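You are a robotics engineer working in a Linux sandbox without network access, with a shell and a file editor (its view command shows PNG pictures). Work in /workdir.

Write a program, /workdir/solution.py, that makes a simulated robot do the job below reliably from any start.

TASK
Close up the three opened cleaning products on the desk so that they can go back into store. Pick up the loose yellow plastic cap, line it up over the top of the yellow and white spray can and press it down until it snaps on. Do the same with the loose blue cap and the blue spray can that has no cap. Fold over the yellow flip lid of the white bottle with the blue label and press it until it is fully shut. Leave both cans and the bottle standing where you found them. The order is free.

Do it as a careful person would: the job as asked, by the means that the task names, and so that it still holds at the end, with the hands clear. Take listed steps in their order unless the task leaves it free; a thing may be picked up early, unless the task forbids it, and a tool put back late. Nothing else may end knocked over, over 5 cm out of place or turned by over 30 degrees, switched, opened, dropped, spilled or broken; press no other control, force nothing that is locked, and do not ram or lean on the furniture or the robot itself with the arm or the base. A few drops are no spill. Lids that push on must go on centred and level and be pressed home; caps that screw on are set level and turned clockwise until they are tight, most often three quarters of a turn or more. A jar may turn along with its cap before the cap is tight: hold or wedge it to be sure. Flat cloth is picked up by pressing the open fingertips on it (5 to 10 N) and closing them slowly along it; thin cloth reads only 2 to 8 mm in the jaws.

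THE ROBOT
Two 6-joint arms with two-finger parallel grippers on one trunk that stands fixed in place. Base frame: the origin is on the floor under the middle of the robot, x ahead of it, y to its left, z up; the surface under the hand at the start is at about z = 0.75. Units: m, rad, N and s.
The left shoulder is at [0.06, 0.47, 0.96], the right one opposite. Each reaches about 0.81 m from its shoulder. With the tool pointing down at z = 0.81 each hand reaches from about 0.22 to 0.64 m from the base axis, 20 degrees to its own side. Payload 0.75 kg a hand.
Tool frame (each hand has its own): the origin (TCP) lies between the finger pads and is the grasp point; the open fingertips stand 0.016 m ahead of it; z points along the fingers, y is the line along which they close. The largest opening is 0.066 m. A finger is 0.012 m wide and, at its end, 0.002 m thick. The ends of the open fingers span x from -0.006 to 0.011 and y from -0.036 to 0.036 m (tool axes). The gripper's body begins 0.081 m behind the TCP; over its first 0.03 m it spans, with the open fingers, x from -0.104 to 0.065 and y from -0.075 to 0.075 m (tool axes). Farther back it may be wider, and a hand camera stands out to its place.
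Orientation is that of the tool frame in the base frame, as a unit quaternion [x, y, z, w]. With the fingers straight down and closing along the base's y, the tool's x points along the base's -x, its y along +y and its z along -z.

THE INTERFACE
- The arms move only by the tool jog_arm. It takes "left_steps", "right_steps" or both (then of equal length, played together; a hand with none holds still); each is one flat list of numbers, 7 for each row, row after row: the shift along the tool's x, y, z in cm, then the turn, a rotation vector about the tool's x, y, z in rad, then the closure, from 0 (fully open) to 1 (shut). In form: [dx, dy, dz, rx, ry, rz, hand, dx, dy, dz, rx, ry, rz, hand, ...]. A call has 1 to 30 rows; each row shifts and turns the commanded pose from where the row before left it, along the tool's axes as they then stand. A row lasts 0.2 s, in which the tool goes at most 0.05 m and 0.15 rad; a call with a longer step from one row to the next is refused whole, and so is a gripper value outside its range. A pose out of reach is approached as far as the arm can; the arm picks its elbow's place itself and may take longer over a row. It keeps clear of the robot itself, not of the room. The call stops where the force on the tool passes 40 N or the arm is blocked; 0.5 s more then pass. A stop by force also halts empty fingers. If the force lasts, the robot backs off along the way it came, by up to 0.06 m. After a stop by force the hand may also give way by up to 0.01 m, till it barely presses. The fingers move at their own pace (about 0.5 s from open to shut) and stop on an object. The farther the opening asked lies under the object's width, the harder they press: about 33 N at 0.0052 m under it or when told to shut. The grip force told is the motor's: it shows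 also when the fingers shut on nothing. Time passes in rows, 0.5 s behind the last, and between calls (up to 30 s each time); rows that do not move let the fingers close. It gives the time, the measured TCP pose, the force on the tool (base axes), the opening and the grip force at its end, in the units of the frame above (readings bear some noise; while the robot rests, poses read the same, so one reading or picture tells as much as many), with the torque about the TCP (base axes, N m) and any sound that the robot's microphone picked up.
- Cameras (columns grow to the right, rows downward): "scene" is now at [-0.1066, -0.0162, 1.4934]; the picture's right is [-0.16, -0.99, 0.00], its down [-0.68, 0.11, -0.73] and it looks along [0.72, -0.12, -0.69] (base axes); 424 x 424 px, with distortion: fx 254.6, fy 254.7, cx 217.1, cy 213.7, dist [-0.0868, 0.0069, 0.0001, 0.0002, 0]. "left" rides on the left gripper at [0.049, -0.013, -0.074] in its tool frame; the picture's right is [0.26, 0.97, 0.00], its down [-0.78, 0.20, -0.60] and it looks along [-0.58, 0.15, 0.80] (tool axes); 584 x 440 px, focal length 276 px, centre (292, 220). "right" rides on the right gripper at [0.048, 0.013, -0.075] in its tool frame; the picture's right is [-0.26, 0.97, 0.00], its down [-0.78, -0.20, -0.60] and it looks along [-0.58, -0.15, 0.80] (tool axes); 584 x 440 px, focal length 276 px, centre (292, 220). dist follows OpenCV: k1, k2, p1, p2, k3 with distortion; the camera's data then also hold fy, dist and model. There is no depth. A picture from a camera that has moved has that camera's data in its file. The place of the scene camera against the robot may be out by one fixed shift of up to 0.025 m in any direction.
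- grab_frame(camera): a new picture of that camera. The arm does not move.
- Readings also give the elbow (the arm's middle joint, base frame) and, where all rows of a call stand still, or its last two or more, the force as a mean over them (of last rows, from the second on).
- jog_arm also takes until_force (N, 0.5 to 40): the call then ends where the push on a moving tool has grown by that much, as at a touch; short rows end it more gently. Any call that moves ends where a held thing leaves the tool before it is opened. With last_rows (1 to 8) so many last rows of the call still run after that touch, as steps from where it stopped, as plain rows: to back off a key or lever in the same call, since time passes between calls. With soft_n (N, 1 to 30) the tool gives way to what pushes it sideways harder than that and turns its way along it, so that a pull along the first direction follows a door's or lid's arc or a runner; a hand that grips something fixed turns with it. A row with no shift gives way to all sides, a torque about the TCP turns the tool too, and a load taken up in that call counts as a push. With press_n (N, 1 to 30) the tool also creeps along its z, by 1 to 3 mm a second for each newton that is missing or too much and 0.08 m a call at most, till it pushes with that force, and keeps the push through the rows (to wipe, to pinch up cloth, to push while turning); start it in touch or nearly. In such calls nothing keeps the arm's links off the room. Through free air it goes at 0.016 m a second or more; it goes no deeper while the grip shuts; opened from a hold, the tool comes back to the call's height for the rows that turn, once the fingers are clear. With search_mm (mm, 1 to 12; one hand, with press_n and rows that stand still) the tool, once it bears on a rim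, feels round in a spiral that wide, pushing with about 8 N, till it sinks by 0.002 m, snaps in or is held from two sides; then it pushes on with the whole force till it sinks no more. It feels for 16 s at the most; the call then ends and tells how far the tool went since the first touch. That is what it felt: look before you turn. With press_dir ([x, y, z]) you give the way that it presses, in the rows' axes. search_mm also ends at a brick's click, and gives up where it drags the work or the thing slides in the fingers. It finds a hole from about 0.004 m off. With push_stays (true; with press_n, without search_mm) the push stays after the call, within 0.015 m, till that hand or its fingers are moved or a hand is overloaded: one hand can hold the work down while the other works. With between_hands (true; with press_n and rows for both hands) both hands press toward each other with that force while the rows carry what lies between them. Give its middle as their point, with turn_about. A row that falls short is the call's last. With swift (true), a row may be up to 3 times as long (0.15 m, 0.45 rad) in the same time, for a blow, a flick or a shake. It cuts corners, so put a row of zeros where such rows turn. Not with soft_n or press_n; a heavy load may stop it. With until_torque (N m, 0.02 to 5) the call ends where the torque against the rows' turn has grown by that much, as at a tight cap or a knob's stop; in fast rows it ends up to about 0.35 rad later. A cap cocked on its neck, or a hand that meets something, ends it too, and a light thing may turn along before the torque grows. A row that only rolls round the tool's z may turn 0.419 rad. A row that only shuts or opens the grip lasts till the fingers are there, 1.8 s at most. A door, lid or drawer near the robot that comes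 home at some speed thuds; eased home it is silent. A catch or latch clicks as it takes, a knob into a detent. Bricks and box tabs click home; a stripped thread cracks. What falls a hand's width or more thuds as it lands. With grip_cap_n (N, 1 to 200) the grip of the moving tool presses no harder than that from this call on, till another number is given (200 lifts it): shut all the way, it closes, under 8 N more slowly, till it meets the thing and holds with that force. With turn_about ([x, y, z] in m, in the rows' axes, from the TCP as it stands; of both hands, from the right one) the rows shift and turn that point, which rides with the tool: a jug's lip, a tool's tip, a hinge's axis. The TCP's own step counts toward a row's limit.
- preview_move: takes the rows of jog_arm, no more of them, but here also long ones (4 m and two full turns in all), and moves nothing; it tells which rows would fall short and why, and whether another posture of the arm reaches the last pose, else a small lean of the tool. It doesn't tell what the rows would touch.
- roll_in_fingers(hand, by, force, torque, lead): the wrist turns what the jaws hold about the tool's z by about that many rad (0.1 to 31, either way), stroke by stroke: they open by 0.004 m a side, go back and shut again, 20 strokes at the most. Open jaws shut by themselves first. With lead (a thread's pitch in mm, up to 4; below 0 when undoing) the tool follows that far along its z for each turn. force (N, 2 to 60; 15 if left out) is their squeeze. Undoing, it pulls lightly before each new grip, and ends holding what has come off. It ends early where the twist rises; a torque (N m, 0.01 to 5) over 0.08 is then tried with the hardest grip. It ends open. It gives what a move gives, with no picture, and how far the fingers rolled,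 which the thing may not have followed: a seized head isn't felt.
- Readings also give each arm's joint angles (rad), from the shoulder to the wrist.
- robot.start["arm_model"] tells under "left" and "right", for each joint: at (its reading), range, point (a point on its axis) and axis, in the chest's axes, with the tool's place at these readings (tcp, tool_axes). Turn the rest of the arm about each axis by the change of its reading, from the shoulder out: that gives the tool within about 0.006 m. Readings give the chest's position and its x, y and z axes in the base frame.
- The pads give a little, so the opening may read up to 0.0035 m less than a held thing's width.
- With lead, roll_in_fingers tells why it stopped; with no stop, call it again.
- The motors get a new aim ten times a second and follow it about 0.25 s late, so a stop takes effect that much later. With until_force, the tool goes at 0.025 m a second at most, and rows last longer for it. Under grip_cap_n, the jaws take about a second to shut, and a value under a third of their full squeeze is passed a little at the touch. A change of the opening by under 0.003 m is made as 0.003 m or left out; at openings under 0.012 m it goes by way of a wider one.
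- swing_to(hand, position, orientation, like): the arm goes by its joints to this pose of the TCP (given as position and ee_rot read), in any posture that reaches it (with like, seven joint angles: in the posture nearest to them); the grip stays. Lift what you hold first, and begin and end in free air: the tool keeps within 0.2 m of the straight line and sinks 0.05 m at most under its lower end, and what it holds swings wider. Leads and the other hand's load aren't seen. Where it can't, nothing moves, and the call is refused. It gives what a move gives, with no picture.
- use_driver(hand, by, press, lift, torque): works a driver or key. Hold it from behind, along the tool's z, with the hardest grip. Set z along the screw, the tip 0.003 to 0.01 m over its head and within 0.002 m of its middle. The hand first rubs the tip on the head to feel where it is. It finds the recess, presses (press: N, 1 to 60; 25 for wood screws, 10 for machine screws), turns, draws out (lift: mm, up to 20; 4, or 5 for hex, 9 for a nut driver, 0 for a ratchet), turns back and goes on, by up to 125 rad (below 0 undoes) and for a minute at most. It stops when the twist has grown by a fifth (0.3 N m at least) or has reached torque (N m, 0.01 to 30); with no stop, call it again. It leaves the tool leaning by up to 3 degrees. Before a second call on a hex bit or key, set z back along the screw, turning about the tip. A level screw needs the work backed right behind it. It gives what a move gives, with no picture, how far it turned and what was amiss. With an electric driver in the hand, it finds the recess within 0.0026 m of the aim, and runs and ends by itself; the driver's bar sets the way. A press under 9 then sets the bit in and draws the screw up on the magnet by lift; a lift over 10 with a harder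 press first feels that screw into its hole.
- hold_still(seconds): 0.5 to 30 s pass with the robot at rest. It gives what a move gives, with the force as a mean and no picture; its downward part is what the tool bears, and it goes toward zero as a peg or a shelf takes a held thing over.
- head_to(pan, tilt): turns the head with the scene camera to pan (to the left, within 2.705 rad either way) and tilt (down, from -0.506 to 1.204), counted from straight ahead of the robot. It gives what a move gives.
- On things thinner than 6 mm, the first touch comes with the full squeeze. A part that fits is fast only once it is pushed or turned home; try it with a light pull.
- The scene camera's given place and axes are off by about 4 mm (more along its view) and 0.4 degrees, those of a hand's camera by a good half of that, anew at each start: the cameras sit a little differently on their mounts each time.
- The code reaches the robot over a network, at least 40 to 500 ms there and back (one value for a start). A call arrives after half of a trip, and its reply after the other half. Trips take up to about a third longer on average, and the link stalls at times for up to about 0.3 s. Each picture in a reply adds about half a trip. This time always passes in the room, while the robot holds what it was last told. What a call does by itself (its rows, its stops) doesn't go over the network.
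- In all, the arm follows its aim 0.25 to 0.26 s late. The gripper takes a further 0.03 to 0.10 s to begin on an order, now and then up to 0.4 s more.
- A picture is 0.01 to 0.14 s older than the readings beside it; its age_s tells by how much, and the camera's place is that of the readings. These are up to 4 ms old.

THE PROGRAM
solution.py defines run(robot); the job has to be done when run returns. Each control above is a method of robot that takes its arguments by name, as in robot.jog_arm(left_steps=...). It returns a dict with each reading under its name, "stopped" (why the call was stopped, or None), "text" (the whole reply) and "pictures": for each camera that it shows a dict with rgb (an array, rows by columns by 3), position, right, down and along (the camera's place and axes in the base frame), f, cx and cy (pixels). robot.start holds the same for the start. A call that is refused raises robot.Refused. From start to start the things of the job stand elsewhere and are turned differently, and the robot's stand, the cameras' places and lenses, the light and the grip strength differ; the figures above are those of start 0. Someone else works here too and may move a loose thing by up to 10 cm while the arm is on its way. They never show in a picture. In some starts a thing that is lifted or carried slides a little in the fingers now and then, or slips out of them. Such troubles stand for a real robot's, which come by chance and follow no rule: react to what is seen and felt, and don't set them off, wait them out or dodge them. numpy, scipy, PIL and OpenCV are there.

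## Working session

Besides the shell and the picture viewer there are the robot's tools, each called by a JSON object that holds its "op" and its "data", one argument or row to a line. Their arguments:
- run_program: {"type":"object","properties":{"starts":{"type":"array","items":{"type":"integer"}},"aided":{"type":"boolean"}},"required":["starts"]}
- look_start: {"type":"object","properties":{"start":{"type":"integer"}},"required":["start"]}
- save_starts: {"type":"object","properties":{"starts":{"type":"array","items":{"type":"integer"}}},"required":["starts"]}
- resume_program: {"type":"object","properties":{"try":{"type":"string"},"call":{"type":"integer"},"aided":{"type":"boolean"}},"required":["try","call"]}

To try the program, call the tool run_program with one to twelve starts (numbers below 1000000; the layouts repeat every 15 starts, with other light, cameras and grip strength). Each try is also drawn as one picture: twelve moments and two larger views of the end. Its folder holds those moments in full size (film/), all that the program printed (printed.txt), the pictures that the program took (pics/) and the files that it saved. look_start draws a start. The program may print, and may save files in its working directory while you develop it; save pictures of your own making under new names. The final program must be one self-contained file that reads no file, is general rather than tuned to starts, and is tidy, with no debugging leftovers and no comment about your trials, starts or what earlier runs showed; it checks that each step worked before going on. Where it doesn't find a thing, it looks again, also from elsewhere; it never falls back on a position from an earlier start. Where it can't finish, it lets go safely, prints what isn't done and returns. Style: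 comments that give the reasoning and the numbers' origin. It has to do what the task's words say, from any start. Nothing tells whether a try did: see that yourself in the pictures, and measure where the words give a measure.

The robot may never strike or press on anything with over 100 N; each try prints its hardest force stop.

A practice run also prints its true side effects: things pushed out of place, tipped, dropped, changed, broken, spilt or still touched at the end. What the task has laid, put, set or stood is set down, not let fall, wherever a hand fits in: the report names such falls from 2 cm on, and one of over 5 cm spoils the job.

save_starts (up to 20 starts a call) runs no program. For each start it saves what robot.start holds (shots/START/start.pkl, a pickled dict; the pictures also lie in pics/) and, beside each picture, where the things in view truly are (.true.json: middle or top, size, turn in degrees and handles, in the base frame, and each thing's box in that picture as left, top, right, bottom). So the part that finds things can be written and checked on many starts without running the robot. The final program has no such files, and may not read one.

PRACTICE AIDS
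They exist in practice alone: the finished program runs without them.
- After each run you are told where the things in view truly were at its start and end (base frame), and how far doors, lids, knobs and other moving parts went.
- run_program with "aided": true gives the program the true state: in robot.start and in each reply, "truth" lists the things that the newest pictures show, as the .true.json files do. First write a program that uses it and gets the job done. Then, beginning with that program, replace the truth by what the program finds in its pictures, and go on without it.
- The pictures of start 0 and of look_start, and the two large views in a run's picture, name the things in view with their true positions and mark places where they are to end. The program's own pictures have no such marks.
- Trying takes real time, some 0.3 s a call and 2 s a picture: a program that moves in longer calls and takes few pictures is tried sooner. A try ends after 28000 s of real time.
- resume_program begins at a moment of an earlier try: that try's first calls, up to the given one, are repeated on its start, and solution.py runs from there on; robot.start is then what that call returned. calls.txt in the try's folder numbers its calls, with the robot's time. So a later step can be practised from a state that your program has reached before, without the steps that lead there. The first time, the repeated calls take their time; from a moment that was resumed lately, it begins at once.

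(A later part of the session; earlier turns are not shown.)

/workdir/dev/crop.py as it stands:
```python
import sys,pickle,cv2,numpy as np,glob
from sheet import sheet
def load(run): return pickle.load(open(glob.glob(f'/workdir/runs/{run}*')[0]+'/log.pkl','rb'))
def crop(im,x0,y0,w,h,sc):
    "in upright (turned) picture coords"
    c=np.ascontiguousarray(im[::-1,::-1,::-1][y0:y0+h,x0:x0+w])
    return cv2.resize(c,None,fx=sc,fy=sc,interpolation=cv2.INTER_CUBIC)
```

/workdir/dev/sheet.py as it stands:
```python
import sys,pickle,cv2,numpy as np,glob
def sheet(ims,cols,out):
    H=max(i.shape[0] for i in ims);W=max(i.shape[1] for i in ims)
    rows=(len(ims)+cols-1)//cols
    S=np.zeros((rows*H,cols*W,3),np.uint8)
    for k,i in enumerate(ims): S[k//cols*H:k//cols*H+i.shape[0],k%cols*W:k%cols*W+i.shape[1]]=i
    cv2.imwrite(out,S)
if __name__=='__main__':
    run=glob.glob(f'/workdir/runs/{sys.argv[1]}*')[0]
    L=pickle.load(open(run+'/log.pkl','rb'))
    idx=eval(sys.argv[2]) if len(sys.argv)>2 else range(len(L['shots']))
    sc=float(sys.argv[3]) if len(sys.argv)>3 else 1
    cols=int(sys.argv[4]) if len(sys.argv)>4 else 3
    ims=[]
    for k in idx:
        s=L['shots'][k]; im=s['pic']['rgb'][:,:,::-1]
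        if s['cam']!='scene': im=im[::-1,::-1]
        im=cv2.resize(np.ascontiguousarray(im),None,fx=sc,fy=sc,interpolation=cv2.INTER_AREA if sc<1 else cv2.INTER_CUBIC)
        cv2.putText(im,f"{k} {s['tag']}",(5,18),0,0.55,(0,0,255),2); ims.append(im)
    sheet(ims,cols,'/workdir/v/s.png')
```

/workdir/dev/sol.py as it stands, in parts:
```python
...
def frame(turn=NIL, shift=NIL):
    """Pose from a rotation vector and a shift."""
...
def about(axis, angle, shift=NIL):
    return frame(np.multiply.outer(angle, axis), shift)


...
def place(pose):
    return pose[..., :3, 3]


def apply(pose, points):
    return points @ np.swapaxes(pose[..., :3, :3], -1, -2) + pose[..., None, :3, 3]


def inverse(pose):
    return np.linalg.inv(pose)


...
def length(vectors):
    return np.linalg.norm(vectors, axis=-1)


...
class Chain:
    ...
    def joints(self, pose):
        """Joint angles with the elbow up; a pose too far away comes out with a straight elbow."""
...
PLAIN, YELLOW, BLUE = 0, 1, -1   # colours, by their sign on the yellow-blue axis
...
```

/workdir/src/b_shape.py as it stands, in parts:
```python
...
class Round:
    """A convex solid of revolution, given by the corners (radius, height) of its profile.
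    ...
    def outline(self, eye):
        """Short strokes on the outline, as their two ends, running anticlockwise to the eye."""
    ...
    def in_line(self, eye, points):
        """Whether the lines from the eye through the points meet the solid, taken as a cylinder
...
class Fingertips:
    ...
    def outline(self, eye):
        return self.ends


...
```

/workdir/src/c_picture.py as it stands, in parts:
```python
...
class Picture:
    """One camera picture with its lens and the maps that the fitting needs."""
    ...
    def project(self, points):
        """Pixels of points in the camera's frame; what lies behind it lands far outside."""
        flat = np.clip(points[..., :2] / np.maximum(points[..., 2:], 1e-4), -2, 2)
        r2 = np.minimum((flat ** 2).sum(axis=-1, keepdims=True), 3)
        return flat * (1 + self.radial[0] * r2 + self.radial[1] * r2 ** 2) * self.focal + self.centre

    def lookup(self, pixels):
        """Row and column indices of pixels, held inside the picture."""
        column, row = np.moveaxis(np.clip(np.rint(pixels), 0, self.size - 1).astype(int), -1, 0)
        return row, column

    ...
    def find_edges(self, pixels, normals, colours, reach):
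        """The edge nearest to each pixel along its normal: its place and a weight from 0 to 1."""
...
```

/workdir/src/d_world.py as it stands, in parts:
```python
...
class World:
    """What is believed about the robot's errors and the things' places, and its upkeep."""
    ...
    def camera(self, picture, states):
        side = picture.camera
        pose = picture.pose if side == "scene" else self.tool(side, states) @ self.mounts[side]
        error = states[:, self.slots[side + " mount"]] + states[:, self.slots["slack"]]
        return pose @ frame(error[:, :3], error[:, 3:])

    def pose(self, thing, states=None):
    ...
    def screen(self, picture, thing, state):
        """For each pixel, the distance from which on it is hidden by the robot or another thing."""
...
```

{"op": "run_program", "data": {
  "starts": [0],
  "aided": true
}}

```text
start 0: the program ran to its end; ended at 197 s after 144 calls; force stops 0; side effects: none; picture: runs/010_start0/film.png
truly, at the start (base frame, m): furniture polish can middle [0.49, -0.238, 0.847], turned 135.0 degrees; air freshener can middle [0.395, -0.373, 0.847], turned 170.0 degrees; cream cleaner flip lid middle [0.421, 0.08, 0.974], turned to 110.0 degrees (shut 0.0, open 150.0); cream cleaner middle [0.39, 0.08, 0.853], turned -90.0 degrees; lid middle [0.27, -0.06, 0.776], turned -90.0 degrees; lid middle [0.27, -0.28, 0.776], turned -90.0 degrees
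truly, at the end (base frame, m): furniture polish can middle [0.49, -0.238, 0.847], turned 135.0 degrees; air freshener can middle [0.396, -0.373, 0.847], turned 170.0 degrees; cream cleaner flip lid middle [0.39, 0.08, 0.96], turned to -0.0 degrees (shut 0.0, open 150.0); lid middle [0.396, -0.373, 0.94], turned 135.0 degrees; squeegee middle [0.29, 0.62, 0.762], turned -90.0 degrees; lid middle [0.49, -0.238, 0.94], turned 163.0 degrees; paper ball middle [0.48, 0.561, 0.766], turned -90.0 degrees
truly, parts that move: cream cleaner flip lid turns from 0 (shut) to 150 (open) degrees: 110 at the start, -0 to 110 on the way, -0 at the end; spray trigger turns from 0 (shut) to 19 (open) degrees: -0 at the start, -0 to -0 on the way, -0 at the end; spray nozzle turns from 0 (shut) to 90 (open) degrees: 0 at the start, 0 to 0 on the way, 0 at the end
ream[390.  80. 853.]
[117 p23 t159] look right blue cap OK 1.00/0.69/0.69
        tcp [ 277.6 -284.7  821.7] dq [ 0.9  0.6 -0.4 -2.6 -0.5  4.4] blue cap[ 275.9 -283.9  789. ] tilt 0.6
[121 p24 t172] look right blue cap OK 1.00/0.69/0.69 | blue can OK 0.46/0.82/0.86
        tcp [ 288.8 -322.1 1069.8] dq [ 0.9  0.6 -0.4 -2.6 -0.5  4.4] blue cap[ 290.4 -321.6 1037.1] tilt 0.4 blue can[ 399.  -376.1  748.2] tilt 0.0
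[125 p25 t176] look right blue cap OK 1.00/0.69/0.69 | blue can OK 0.45/1.00/0.85 | yellow can -- 0.67/0.00/0.05
        tcp [ 396.8 -376.3  999.7] dq [ 0.9  0.6 -0.4 -2.5 -0.5  4.3] blue cap[ 398.6 -375.9  966.8] tilt 0.4 blue can[ 398.8 -375.3  748.2] tilt 0.0
[128 p26 t179] look right blue cap OK 1.00/0.77/0.77 | blue can OK 0.45/1.00/0.82 | yellow can -- 0.42/0.00/0.03 | yellow cap -- 0.11/0.66/0.66
        tcp [ 396.5 -375.5  970.7] dq [ 0.9  0.6 -0.5 -2.5 -0.5  4.2] blue cap[ 398.5 -375.   937.8] tilt 0.5 blue can[ 398.7 -375.1  748.4] tilt 0.0
[131 p27 t181] look right blue cap OK 1.00/0.78/0.78 | blue can OK 0.45/1.00/0.86 | yellow can -- 0.34/0.00/0.00 | yellow cap -- 0.17/0.79/0.79
        tcp [ 396.6 -376.3  956.9] dq [ 0.9  0.6 -0.5 -2.5 -0.4  4.2] blue cap[ 398.2 -375.8  923.9] tilt 0.3 blue can[ 398.6 -374.9  748.6] tilt 0.0
[133 p27 t184] press [-0.2  0.3 11. ] beyond 0.7 [1.1, 0.8, 4.9]  [-0.0, -0.0] [0, 0, 1, 0, 0, 0, 0, 0]
[134 p27 t185] press [-0.4 -1.4  6.7] beyond -0.6 [2.7, 1.2, 6.3]  [-0.0, -0.0] [0, 0, 1, 0, 0, 0, 0, 0]
[135 p27 t185] press [0.3 0.3 4.1] beyond -0.2 [2.4, -0.6, 7.7]  [-0.0, -0.0] [0, 0, 0, 0, 0, 0, 0, 0]
[136 p27 t186] press [0.4 0.7 2.2] beyond 0.8 [-2.0, -2.9, 5.8]  [-0.0, -0.0] [0, 0, 0, 0, 0, 0, 0, 0]
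[137 p27 t187] press [0.5 0.4 2. ] beyond 3.6 [-4.1, 1.4, 8.2]  [-0.0, -0.0] [0, 0, 0, 0, 0, 0, 0, 0]
   !! 138 snap None
[138 p27 t188] press [1.6 0.5 1.5] beyond 6.1 [0.7, 0.3, 17.2]  [-0.0, -0.0] [0, 0, 0, 0, 0, 0, 0, 0]
[142 p28 t192] look right blue cap -- 1.00/0.53/0.53 | blue cap -- 1.00/0.28/0.28 | blue cap -- 0.83/0.50/0.50 | blue can -- 0.11/0.00/0.76 | blue can OK 0.52/0.00/0.79 | yellow can -- 0.53/0.00/0.07 | blue can moved OK 
        tcp [ 398.6 -377.4 1008.1] dq [ 0.9  0.6 -0.5 -2.5 -0.4  4.2] blue cap[ 357.2 -368.1  912.6] tilt 0.0 blue can[ 357.2 -368.1  748.6] tilt 0.0
[142 p28 t192] seat True False [ 0. -0. -0.] [0. 0. 0. 0.] polish[ 490. -238.  847.] freshener[ 396. -373.  847.] flip[390.  80. 960.]a-0.0 cap[ 396. -373.  940.] cap[ 490. -238.  940.]
END t 196.6 calls 144 pics 29 cpu 39
```

```bash
cd /workdir; cut -c1-230 runs/010_start0/printed.txt | head -90; cat > dev/ov.py <<'E'
import sys,pickle,glob,cv2,numpy as np
from sheet import sheet
def load(run): return pickle.load(open(sorted(glob.glob(f'/workdir/runs/{run}*'))[0]+'/log.pkl','rb'))
def draw(s,k,sc=1,marks=True):
    im=cv2.resize(np.ascontiguousarray(s['pic']['rgb'][:,:,::-1]),None,fx=sc,fy=sc,interpolation=cv2.INTER_CUBIC if sc>=1 else cv2.INTER_AREA)
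    for name,ok,r in s.get('reports',[]) if marks else []:
        if r is None: continue
        for p,b,sh in zip((r['px']+.5)*sc-.5,r['borne'],r['shown']):
            if sh>.05: cv2.circle(im,(int(round(p[0])),int(round(p[1]))),1,((0,255,0) if ok else (255,255,0)) if b>0.3*sh else (0,0,255) if ok else (255,0,255),-1)
    if s['cam']!='scene': im=np.ascontiguousarray(im[::-1,::-1])
    cv2.putText(im,str(k),(5,20),0,.7,(0,200,255),2); return im
if __name__=='__main__':
    L=load(sys.argv[1]); sc=float(sys.argv[3]) if len(sys.argv)>3 else 1
    sheet([draw(L['shots'][k],k,sc,len(sys.argv)<6) for k in eval(sys.argv[2])],int(sys.argv[4]) if len(sys.argv)>4 else 3,'/workdir/v/s.png')
E
cd dev; python3 ov.py 010 "[1,2,4,5,9,10,11,14,15,16,24,28]" 1 3
```

```text
[4 p0 t9] survey yellow can OK 1.00/0.90/0.91 | blue can OK 1.00/0.87/0.91 | bottle OK 1.00/0.97/0.97 | yellow cap OK 1.00/1.00/1.00 | blue cap OK 1.00/0.85/0.85
        yellow can[ 498.4 -246.9  753.8] blue can[ 403.1 -386.2  753.8] bottle[398.8  78.6 753.8] yellow cap[273.5 -64.7 753.8] blue cap[ 274.2 -290.3  753.8] [0. 2.]
        true polish[ 490. -238.  847.] freshener[ 395. -373.  847.] flip[421.  80. 974.]a110.0 cap[ 270. -280.  776.]
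[4 p0 t9] plan 1.28 left [ 35. -90.]
[6 p1 t18] look left bottle OK 0.95/0.93/0.93 | yellow can OK 0.83/1.00/0.95 | blue can OK 1.00/0.95/0.89 | yellow cap OK 0.92/1.00/1.00 | blue cap OK 0.85/1.00/1.00
        tcp [ 390.4  156.9 1079.3] dq [-0.2 -0.2 -0.2  1.6 -0.9  0.2] bottle[391.1  76.2 751.8] tilt 0.0
[9 p2 t22] look left bottle OK 0.62/0.94/0.94 | yellow can OK 1.00/1.00/0.95 | blue can OK 1.00/0.95/0.90 | yellow cap OK 0.39/1.00/1.00 | blue cap OK 0.74/0.96/0.96
        tcp [ 412.3   83.7 1047.7] dq [-0.3 -0.4 -0.2  1.5 -0.9  0. ] bottle[391.2  77.9 752.7] tilt 0.0
[11 p3 t23] look left bottle OK 0.47/0.89/0.89 | yellow can OK 1.00/1.00/0.98 | blue can OK 1.00/0.98/0.95 | yellow cap -- 0.23/1.00/1.00 | blue cap OK 0.69/1.00/1.00
        tcp [ 454.5   84.9 1039. ] dq [-0.2 -0.3 -0.4  1.4 -0.9  0.1] bottle[391.9  77.2 752.3] tilt 0.0
[15 p3 t28] lid [44.3 -1.4 29. ] polish[ 490. -238.  847.] freshener[ 395. -373.  847.] flip[421.  80. 974.]a110.0 cream[390.  80. 853.] cap[270. -60. 776.] cap[ 270. -280.  776.]
   !! 16 click None
[16 p3 t31] lid [-23.   -0.   14.9] polish[ 490. -238.  847.] freshener[ 395. -373.  847.] flip[390.  80. 960.]a-0.0 cream[390.  80. 853.] cap[270. -60. 776.] cap[ 270. -280.  776.]
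[17 p3 t32] press [-0.2  0.4  4.6] beyond 1.6 [14.6, -11.8, 2.0]  [-0.0] [0, 0, 0, 0, 0]
[18 p3 t33] press [ 0.6 -0.3  4.9] beyond 4.9 [-4.0, 5.0, 2.4]  [-0.0] [0, 0, 0, 0, 0]
[19 p3 t34] press [ 0.5 -0.6  4.6] beyond 7.5 [8.5, -6.5, 11.0]  [-0.0] [0, 0, 0, 0, 0]
[20 p3 t34] press [ 0.2 -0.5  4.5] beyond 10.4 [3.8, -1.8, 11.5]  [-0.0] [0, 0, 0, 0, 0]
[21 p3 t35] press [-0.1 -0.4  4.6] beyond 13.4 [-10.5, 8.2, 3.7]  [-0.0] [0, 0, 0, 0, 0]
[25 p4 t40] look left bottle OK 0.33/0.99/0.99 | yellow can OK 1.00/1.00/0.98 | blue can OK 1.00/0.98/0.95 | yellow cap OK 0.56/1.00/1.00 | blue cap OK 0.75/1.00/1.00
        tcp [ 386.1   86.  1035.5] dq [-0.3 -0.2 -0.4  1.4 -0.8  0.1] bottle[392.2  77.5 752.5] tilt 0.0
[25 p4 t40] seat False True [392.2  77.5   0. ] [ 0.  -0.  -0.8  0.4] polish[ 490. -238.  847.] freshener[ 395. -373.  847.] flip[390.  80. 960.]a-0.0 cream[390.  80. 853.] cap[270. -60. 776.] cap[ 270. -280.  776.]
[25 p4 t40] plan 0.17 right [ 15. 135.  30.]
[29 p5 t50] look right yellow can OK 1.00/1.00/0.93
        tcp [ 420.8 -293.5 1071.4] dq [-0.6 -0.  -0.1 -1.7 -0.7  0.7] yellow can[ 492.5 -244.8  752.3] tilt 0.0
[31 p6 t56] look right yellow cap OK 1.00/1.00/1.00 | bottle -- 0.14/0.89/0.89
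        tcp [ 335.4 -128.2 1073.5] dq [-0.1 -0.1 -0.3 -1.7 -0.1  1.6] yellow cap[271.1 -62.5 751.3] tilt 0.0
[34 p7 t60] look right yellow cap OK 0.66/0.96/0.96
        tcp [273.4 -60.9 919.8] dq [ 0.9  0.3 -0.5 -2.5 -0.3  5.2] yellow cap[274.  -61.6 750.1] tilt 0.0
[38 p8 t65] look right yellow cap OK 1.00/0.92/0.92
        tcp [277.5 -60.4 848.8] dq [ 1.   0.5 -0.8 -2.6 -0.3  5.4] yellow cap[274.3 -61.1 750.6] tilt 0.0
[42 p9 t69] look right yellow cap OK 0.88/0.78/0.78
        tcp [277.6 -64.3 784.5] dq [ 1.1  0.6 -0.9 -2.6 -0.3  5.5] yellow cap[274.6 -60.7 751.1] tilt 0.0
[47 p9 t73] grasp [0.4 0.7 0.4] [ 0.3 -0.2 -0.1] polish[ 490. -238.  847.] freshener[ 395. -373.  847.] flip[390.  80. 960.]a-0.0 cap[270. -60. 776.] cream[390.  80. 853.] cap[ 270. -280.  776.]
[50 p10 t77] look right yellow cap OK 1.00/0.79/0.79
        tcp [277.9 -63.6 824.6] dq [ 1.1  0.6 -0.9 -2.6 -0.3  5.5] yellow cap[276.3 -62.5 791.5] tilt 0.5
[53 p11 t84] look right yellow cap OK 1.00/0.82/0.82 | yellow can OK 0.49/1.00/0.98 | blue can -- 0.21/1.00/1.00
        tcp [ 376.8 -215.3 1070.8] dq [ 1.1  0.7 -1.  -2.7 -0.3  4.8] yellow cap[ 378.5 -213.7 1037.7] tilt 1.0 yellow can[ 495.6 -239.4  750.1] tilt 0.0
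[62 p12 t93] look right yellow cap OK 1.00/0.76/0.76 | yellow can OK 0.49/1.00/0.98
        tcp [ 494.3 -241.5 1005. ] dq [ 1.1  0.7 -1.1 -2.5 -0.2  4.5] yellow cap[ 496.8 -240.   971.6] tilt 0.6 yellow can[ 494.2 -238.   750.9] tilt 0.0
[69 p13 t99] look right yellow cap OK 1.00/0.78/0.78 | yellow can OK 0.51/0.86/0.88
        tcp [ 491.3 -239.3 1005.8] dq [ 1.1  0.7 -1.1 -2.4 -0.1  4.4] yellow cap[ 494.  -238.2  972.2] tilt 0.5 yellow can[ 493.6 -237.5  751.3] tilt 0.0
[74 p14 t104] look right yellow cap OK 1.00/0.76/0.76 | yellow can OK 0.54/1.00/0.92
        tcp [ 490.6 -239.   973.9] dq [ 1.1  0.7 -1.2 -2.4 -0.   4.3] yellow cap[ 492.9 -238.   940.3] tilt 0.3 yellow can[ 493.3 -237.2  751.8] tilt 0.0
[77 p15 t107] look right yellow cap OK 1.00/0.76/0.76 | yellow can OK 0.53/1.00/0.90
        tcp [ 491.1 -240.2  962. ] dq [ 1.1  0.7 -1.2 -2.4 -0.   4.2] yellow cap[ 493.7 -239.1  928.4] tilt 0.3 yellow can[ 493.2 -237.   751.9] tilt 0.0
[81 p16 t110] look right yellow cap OK 1.00/0.81/0.81 | yellow can OK 0.54/1.00/0.86
        tcp [ 491.2 -239.8  961.7] dq [ 1.1  0.7 -1.1 -2.4 -0.1  4.3] yellow cap[ 493.8 -238.6  928. ] tilt 0.3 yellow can[ 493.3 -237.2  751.4] tilt 0.0
[86 p16 t115] press [-0.9 -0.1 10.8] beyond 0.1 [2.5, 0.7, 6.1]  [-0.0, -0.0] [0, 0, 1, 0, 0, 0, 0, 0, 0]
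[87 p16 t116] press [-0.6  1.   6.7] beyond -1.0 [4.0, 0.0, 6.5]  [-0.0, -0.0] [0, 0, 1, 0, 0, 0, 0, 0, 0]
[88 p16 t117] press [0.1 0.7 3.1] beyond -1.6 [0.9, 0.5, 4.0]  [-0.0, -0.0] [0, 0, 1, 0, 0, 0, 0, 0, 0]
[89 p16 t118] press [0.5 0.7 1.4] beyond 0.0 [5.9, 4.0, 9.7]  [-0.0, -0.0] [0, 0, 1, 0, 0, 0, 0, 0, 0]
[90 p16 t118] press [1.4 1.  0.7] beyond 2.3 [8.7, 6.1, 13.2]  [-0.0, -0.0] [1, 0, 1, 0, 0, 0, 0, 0, 0]
   !! 91 snap None
[91 p16 t119] press [0.5 1.2 0.2] beyond 4.8 [4.2, 4.5, 10.9]  [-0.0, -0.0] [0, 0, 0, 0, 0, 0, 0, 0, 0]
[95 p17 t123] look right yellow cap OK 1.00/0.73/0.73 | yellow can -- 0.17/1.00/0.93 | yellow can -- 0.14/1.00/0.09 | yellow can OK 0.31/0.00/1.00 | yellow can moved OK  | yellow cap moved OK  | yellow cap moved OK 
        tcp [ 492.  -238.7 1006.6] dq [ 1.1  0.7 -1.1 -2.4 -0.1  4.2] yellow cap[ 492.4 -240.5  915.6] tilt 3.9 yellow can[ 450.9 -260.5  751.3] tilt 0.0
[95 p17 t123] seat True True [29.6 18.9  0.7] [-1.3  3.7  0.  -0. ] polish[ 490. -238.  847.] freshener[ 395. -373.  847.] flip[390.  80. 960.]a-0.0 cap[ 490. -238.  940.] cap[ 270. -280.  776.] cream[390.  80. 853.]
[95 p17 t123] plan 0.38 right [ 15. 150.  15.]
[98 p18 t130] look right blue can OK 1.00/0.82/0.92 | yellow can -- 0.52/0.00/0.24 | yellow cap OK 0.42/0.93/0.93
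        tcp [ 311.2 -401.  1073. ] dq [ 1.1  0.6 -1.  -2.4 -0.2  4.2] blue can[ 398.1 -374.3  751.5] tilt 0.0
[100 p19 t137] look right blue cap OK 1.00/0.88/0.88 | yellow can -- 0.22/0.00/0.00 | bottle -- 0.10/0.00/0.00
        tcp [ 350.9 -323.3 1068.4] dq [ 1.1  0.6 -1.  -2.4 -0.   4.2] blue cap[ 272.5 -280.9  751.2] tilt 0.0
[103 p20 t140] look right blue cap OK 0.67/0.92/0.92
        tcp [ 275.1 -283.7  923.8] dq [ 1.   0.6 -0.7 -2.5 -0.2  4.3] blue cap[ 273.  -281.4  750. ] tilt 0.0
[107 p21 t145] look right blue cap OK 1.00/0.70/0.70
        tcp [ 275.4 -284.6  844.3] dq [ 0.9  0.6 -0.5 -2.5 -0.4  4.3] blue cap[ 273.5 -282.2  748.9] tilt 0.0
[111 p22 t152] look right blue cap OK 0.85/0.71/0.71
        tcp [ 276.4 -285.2  783.5] dq [ 0.9  0.6 -0.4 -2.6 -0.5  4.4] blue cap[ 274.1 -282.8  748.2] tilt 0.0
[114 p22 t155] grasp [ 0.1 -0.7 -0.3] [ 0.1 -0.1  0.1] polish[ 490. -238.  847.] freshener[ 395. -373.  847.] flip[390.  80. 960.]a-0.0 cap[ 270. -280.  776.] cap[ 490. -238.  940.] cream[390.  80. 853.]
[117 p23 t159] look right blue cap OK 1.00/0.69/0.69
        tcp [ 277.6 -284.7  821.7] dq [ 0.9  0.6 -0.4 -2.6 -0.5  4.4] blue cap[ 275.9 -283.9  789. ] tilt 0.6
[121 p24 t172] look right blue cap OK 1.00/0.69/0.69 | blue can OK 0.46/0.82/0.86
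        tcp [ 288.8 -322.1 1069.8] dq [ 0.9  0.6 -0.4 -2.6 -0.5  4.4] blue cap[ 290.4 -321.6 1037.1] tilt 0.4 blue can[ 399.  -376.1  748.2] tilt 0.0
[125 p25 t176] look right blue cap OK 1.00/0.69/0.69 | blue can OK 0.45/1.00/0.85 | yellow can -- 0.67/0.00/0.05
        tcp [ 396.8 -376.3  999.7] dq [ 0.9  0.6 -0.4 -2.5 -0.5  4.3] blue cap[ 398.6 -375.9  966.8] tilt 0.4 blue can[ 398.8 -375.3  748.2] tilt 0.0
[128 p26 t179] look right blue cap OK 1.00/0.77/0.77 | blue can OK 0.45/1.00/0.82 | yellow can -- 0.42/0.00/0.03 | yellow cap -- 0.11/0.66/0.66
        tcp [ 396.5 -375.5  970.7] dq [ 0.9  0.6 -0.5 -2.5 -0.5  4.2] blue cap[ 398.5 -375.   937.8] tilt 0.5 blue can[ 398.7 -375.1  748.4] tilt 0.0
[131 p27 t181] look right blue cap OK 1.00/0.78/0.78 | blue can OK 0.45/1.00/0.86 | yellow can -- 0.34/0.00/0.00 | yellow cap -- 0.17/0.79/0.79
        tcp [ 396.6 -376.3  956.9] dq [ 0.9  0.6 -0.5 -2.5 -0.4  4.2] blue cap[ 398.2 -375.8  923.9] tilt 0.3 blue can[ 398.6 -374.9  748.6] tilt 0.0
[133 p27 t184] press [-0.2  0.3 11. ] beyond 0.7 [1.1, 0.8, 4.9]  [-0.0, -0.0] [0, 0, 1, 0, 0, 0, 0, 0]
[134 p27 t185] press [-0.4 -1.4  6.7] beyond -0.6 [2.7, 1.2, 6.3]  [-0.0, -0.0] [0, 0, 1, 0, 0, 0, 0, 0]
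[135 p27 t185] press [0.3 0.3 4.1] beyond -0.2 [2.4, -0.6, 7.7]  [-0.0, -0.0] [0, 0, 0, 0, 0, 0, 0, 0]
[136 p27 t186] press [0.4 0.7 2.2] beyond 0.8 [-2.0, -2.9, 5.8]  [-0.0, -0.0] [0, 0, 0, 0, 0, 0, 0, 0]
[137 p27 t187] press [0.5 0.4 2. ] beyond 3.6 [-4.1, 1.4, 8.2]  [-0.0, -0.0] [0, 0, 0, 0, 0, 0, 0, 0]
   !! 138 snap None
[138 p27 t188] press [1.6 0.5 1.5] beyond 6.1 [0.7, 0.3, 17.2]  [-0.0, -0.0] [0, 0, 0, 0, 0, 0, 0, 0]
[142 p28 t192] look right blue cap -- 1.00/0.53/0.53 | blue cap -- 1.00/0.28/0.28 | blue cap -- 0.83/0.50/0.50 | blue can -- 0.11/0.00/0.76 | blue can OK 0.52/0.00/0.79 | yellow can -- 0.53/0.00/0.07 | blue can moved OK 
        tcp [ 398.6 -377.4 1008.1] dq [ 0.9  0.6 -0.5 -2.5 -0.4  4.2] blue cap[ 357.2 -368.1  912.6] tilt 0.0 blue can[ 357.2 -368.1  748.6] tilt 0.0
[142 p28 t192] seat True False [ 0. -0. -0.] [0. 0. 0. 0.] polish[ 490. -238.  847.] freshener[ 396. -373.  847.] flip[390.  80. 960.]a-0.0 cap[ 396. -373.  940.] cap[ 490. -238.  940.]
END t 196.6 calls 144 pics 29 cpu 39
```

View /workdir/v/s.png

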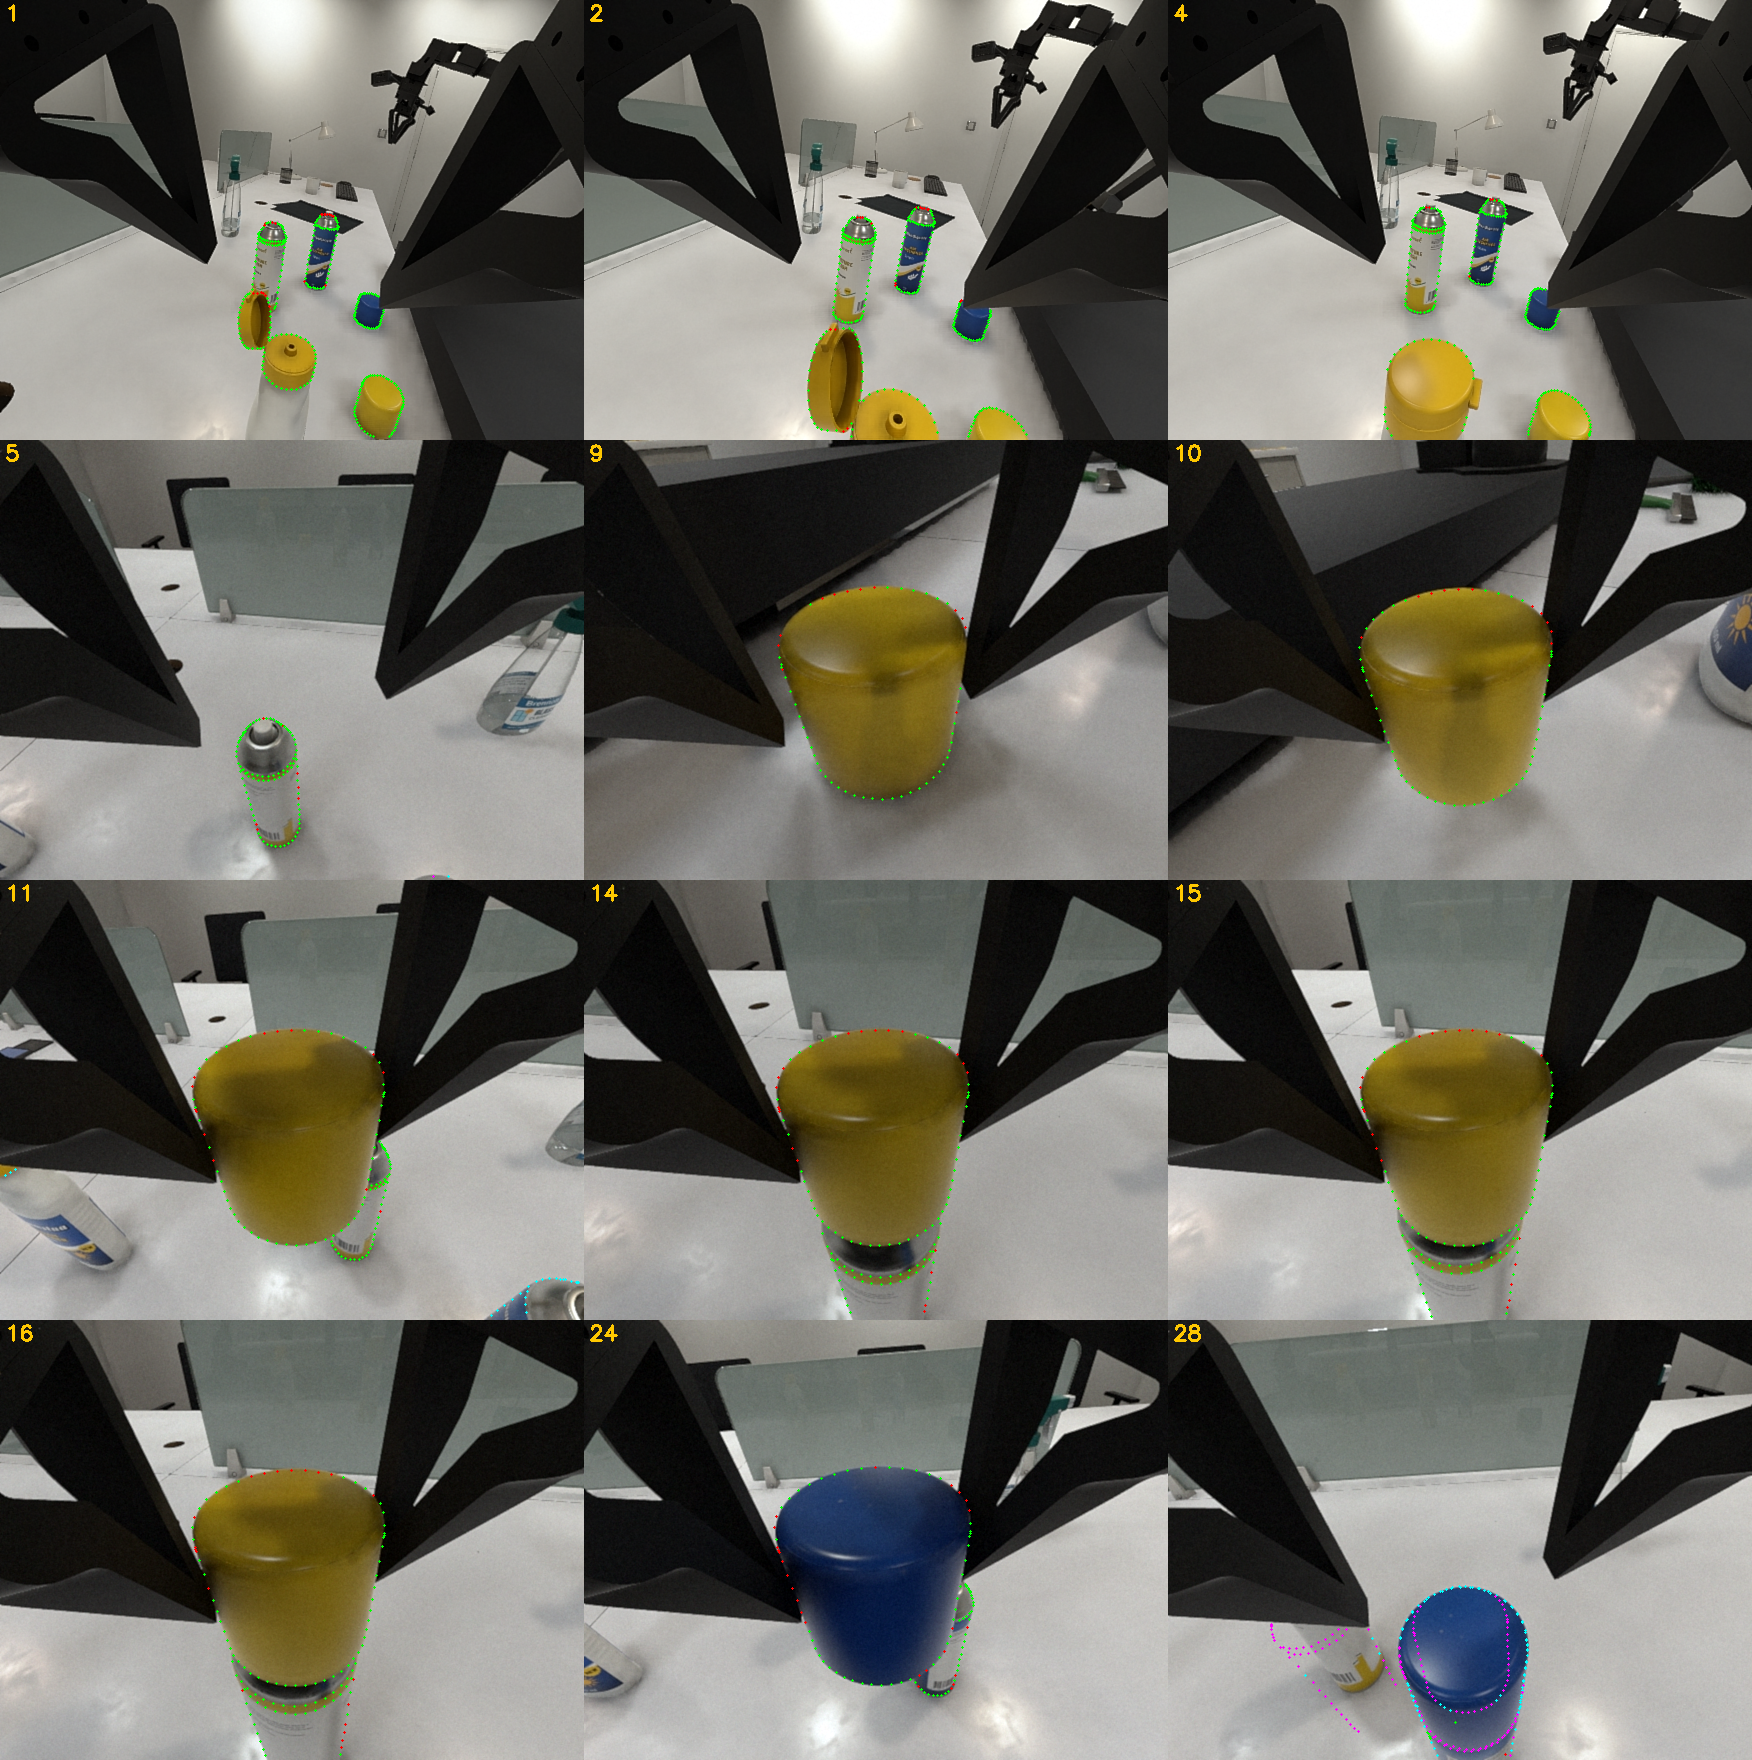

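```bash
cd /workdir/dev && cat > shp.py <<'E'
from tv import *
import ov
from scipy.optimize import least_squares
from scipy.sparse import lil_matrix
def world_at(L,k):
    s=L['shots'][k]; w=World(L['start']); w.belief=s['belief']; N={t.name:t for t in w.things}
    for t,(h,b) in zip(w.things,s['holders']): t.holder=N.get(h,h); t.base=b
    pic=Picture(s['cam'],s['pic'])
    if s['cam']!='scene': w.readings[s['cam']]=w.chains[s['cam']].joints(pic.pose@inverse(w.mounts[s['cam']]))
    return w,pic,N
def gather(runs,names,maxd):
    D=[]
    for run in runs:
        L=ov.load(run)
        for k,s in enumerate(L['shots']):
            ok=[n for n,o,r in s.get('reports',[]) if o and r and n in names and r['seen']>.45]
            if s['cam']=='scene' or not ok: continue
            w,pic,N=world_at(L,k)
            for n in ok:
                t=N[n]; x=w.belief.mean[None]; T=(inverse(w.camera(pic,x))@w.pose(t,x))[0]
                if isinstance(t.holder,Thing) or length(place(T))>maxd: continue
                D.append(dict(pic=pic,T=T,name=n,k=(run,k),screen=w.screen(pic,t,x[0]),colour=YELLOW if 'blue' not in n else BLUE,d=np.zeros(7),dist=length((place(w.pose(t))-place(w.camera(pic,x))[0])[:2]),ang=x[0][t.slot][6]))
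    return D
def fit(D,make,g,prior):
    g0=g.copy()
    def pix(d,parts,dd):
        out=[];cov=[]
        P=[(sh,(d['T']@frame(dd[:3],dd[3:6])@loc(d['ang']+dd[6]))[None]) for sh,loc in parts]
        for sh,T in P:
            e=[apply(T,x) for x in sh.outline(place(inverse(T)))]; out.append([d['pic'].project(x)[0] for x in e])
            cov.append(np.any([np.zeros(e[0].shape[1],bool)]+[o.in_line(place(inverse(at)),apply(inverse(at),e[0]))[0] for o,at in P if o is not sh],0))
        a,b=np.concatenate(out,1); l=length(b-a)+1e-12
        return (a+b)/2,(b-a)[:,::-1]*[-1,1]/l[:,None],np.minimum(l/l.mean(),1)*~np.concatenate(cov),np.concatenate([sh.colour*sh.side for sh,_ in parts])
    for reach in (4,3,2,2):
        M={c:make(g,c) for c in (YELLOW,BLUE)}
        for d in D:
            p,d['n'],wt,col=pix(d,M[d['colour']],d['d']); d['q'],w=d['pic'].find_edges(p,d['n'],col,reach); d['w']=np.sqrt(w*wt*(d['screen'][d['pic'].lookup(p)]>d['dist']))
        def res(x):
            M={c:make(x[:len(g)],c) for c in (YELLOW,BLUE)}; dd=x[len(g):].reshape(-1,7)
            return np.concatenate([np.r_[((pix(d,M[d['colour']],dd[i])[0]-d['q'])*d['n']).sum(1)*d['w'],dd[i]/[.008,.008,.008,.002,.002,.002,.01]] for i,d in enumerate(D)]+[prior(x[:len(g)]),(x[:len(g)]-g0)*300])
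        x0=np.r_[g,np.concatenate([d['d'] for d in D])]; n=len(D[0]['w'])+7; S=lil_matrix((len(res(x0)),len(x0))); S[:,:len(g)]=1
        for i in range(len(D)): S[i*n:(i+1)*n,len(g)+7*i:len(g)+7*i+7]=1
        r=least_squares(res,x0,jac_sparsity=S,loss='soft_l1',f_scale=.5,x_scale=np.r_[[.001]*len(g),np.tile([.01]*3+[.001]*3+[.01],len(D))],max_nfev=10); g=r.x[:len(g)]
        for i,d in enumerate(D): d['d']=r.x[len(g)+7*i:len(g)+7*i+7]
        f=abs(r.fun[r.fun!=0]); print(len(D),np.percentile(f,[50,80,95]),g*1000)
    print('mean pose change',np.mean([d['d'] for d in D],0)*1000)
    return g
if __name__=='__main__':
    runs=sys.argv[2:]; I=lambda a:frame()
    if sys.argv[1]=='cap':
        D=gather(runs,['yellow cap','blue cap'],.45)
        fit(D,lambda g,c:[(Round([(g[0],0),(g[1],g[2]),(g[3],g[4]),(g[5],g[6])],[10,8,3,1,3,1,8],[c]*7),I)],np.array([.0272,.0272,.043,.0262,.047,.023,.0495]),lambda g:[(g[0]+g[1]-.0544)*1e4])
    if sys.argv[1]=='lid':
        D=gather(runs,['bottle'],.5)
        fit(D,lambda g,c:[(Round([(g[0],g[1]),(g[0],g[2])],[8,3,8],[c]*3),I),(Round([(g[3],g[4]),(g[3],g[5])],[8,2,8],[c]*3),lambda a:about(Y,a,[g[6],0,g[7]])@frame(shift=-g[6]*X))],np.array([.0194,.1908,.2043,.0194,-.001,.007,.02,.207]),lambda g:[(g[7]-.207)*1e4])
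    if sys.argv[1]=='can':
        D=gather(runs,['yellow can','blue can'],.5)
        fit(D,lambda g,c:[(Round([(g[0],g[1]),(g[0],g[2]),(g[3],.166),(g[4],.173),(g[5],g[6])],[7, 12, 3, 1, 3, 1, 3, 2, 5],[c]+[0]*8,[(g[7],c,-1),(g[8],c*(c>0),1)]),I)],np.array([.0269,.0018,.1605,.0248,.0213,.0167,.1815,.1603,.1534]),lambda g:[])
E
export OMP_NUM_THREADS=1; python3 shp.py cap 010 & python3 shp.py lid 010 > /tmp/l.txt; wait; cat /tmp/l.txt
```

```text
21 [0.21 0.43 0.73] [27.37 27.08 44.49 26.11 48.75 23.78 50.57]
21 [0.19 0.39 0.71] [27.38 27.04 45.41 26.17 48.9  24.1  50.53]
21 [0.19 0.38 0.7 ] [27.38 27.04 45.68 26.16 48.89 24.07 50.54]
21 [0.19 0.38 0.69] [27.38 27.03 45.88 26.14 48.94 24.07 50.55]
mean pose change [-1.38  0.82 -0.   -0.06  0.1  -0.02  0.  ]
3 [0.13 0.31 0.67] [ 19.45 190.74 204.55  19.72  -0.99   7.41  19.73 207.  ]
3 [0.12 0.27 0.67] [ 19.47 190.74 204.56  19.69  -1.03   7.4   19.73 207.  ]
3 [0.11 0.24 0.57] [ 19.5  190.82 204.58  19.65  -1.06   7.35  19.73 207.  ]
3 [0.11 0.22 0.53] [ 19.51 190.83 204.56  19.63  -1.07   7.36  19.72 207.  ]
mean pose change [-0.43 -0.42 -0.7   0.18 -0.08 -0.02 -1.78]
```

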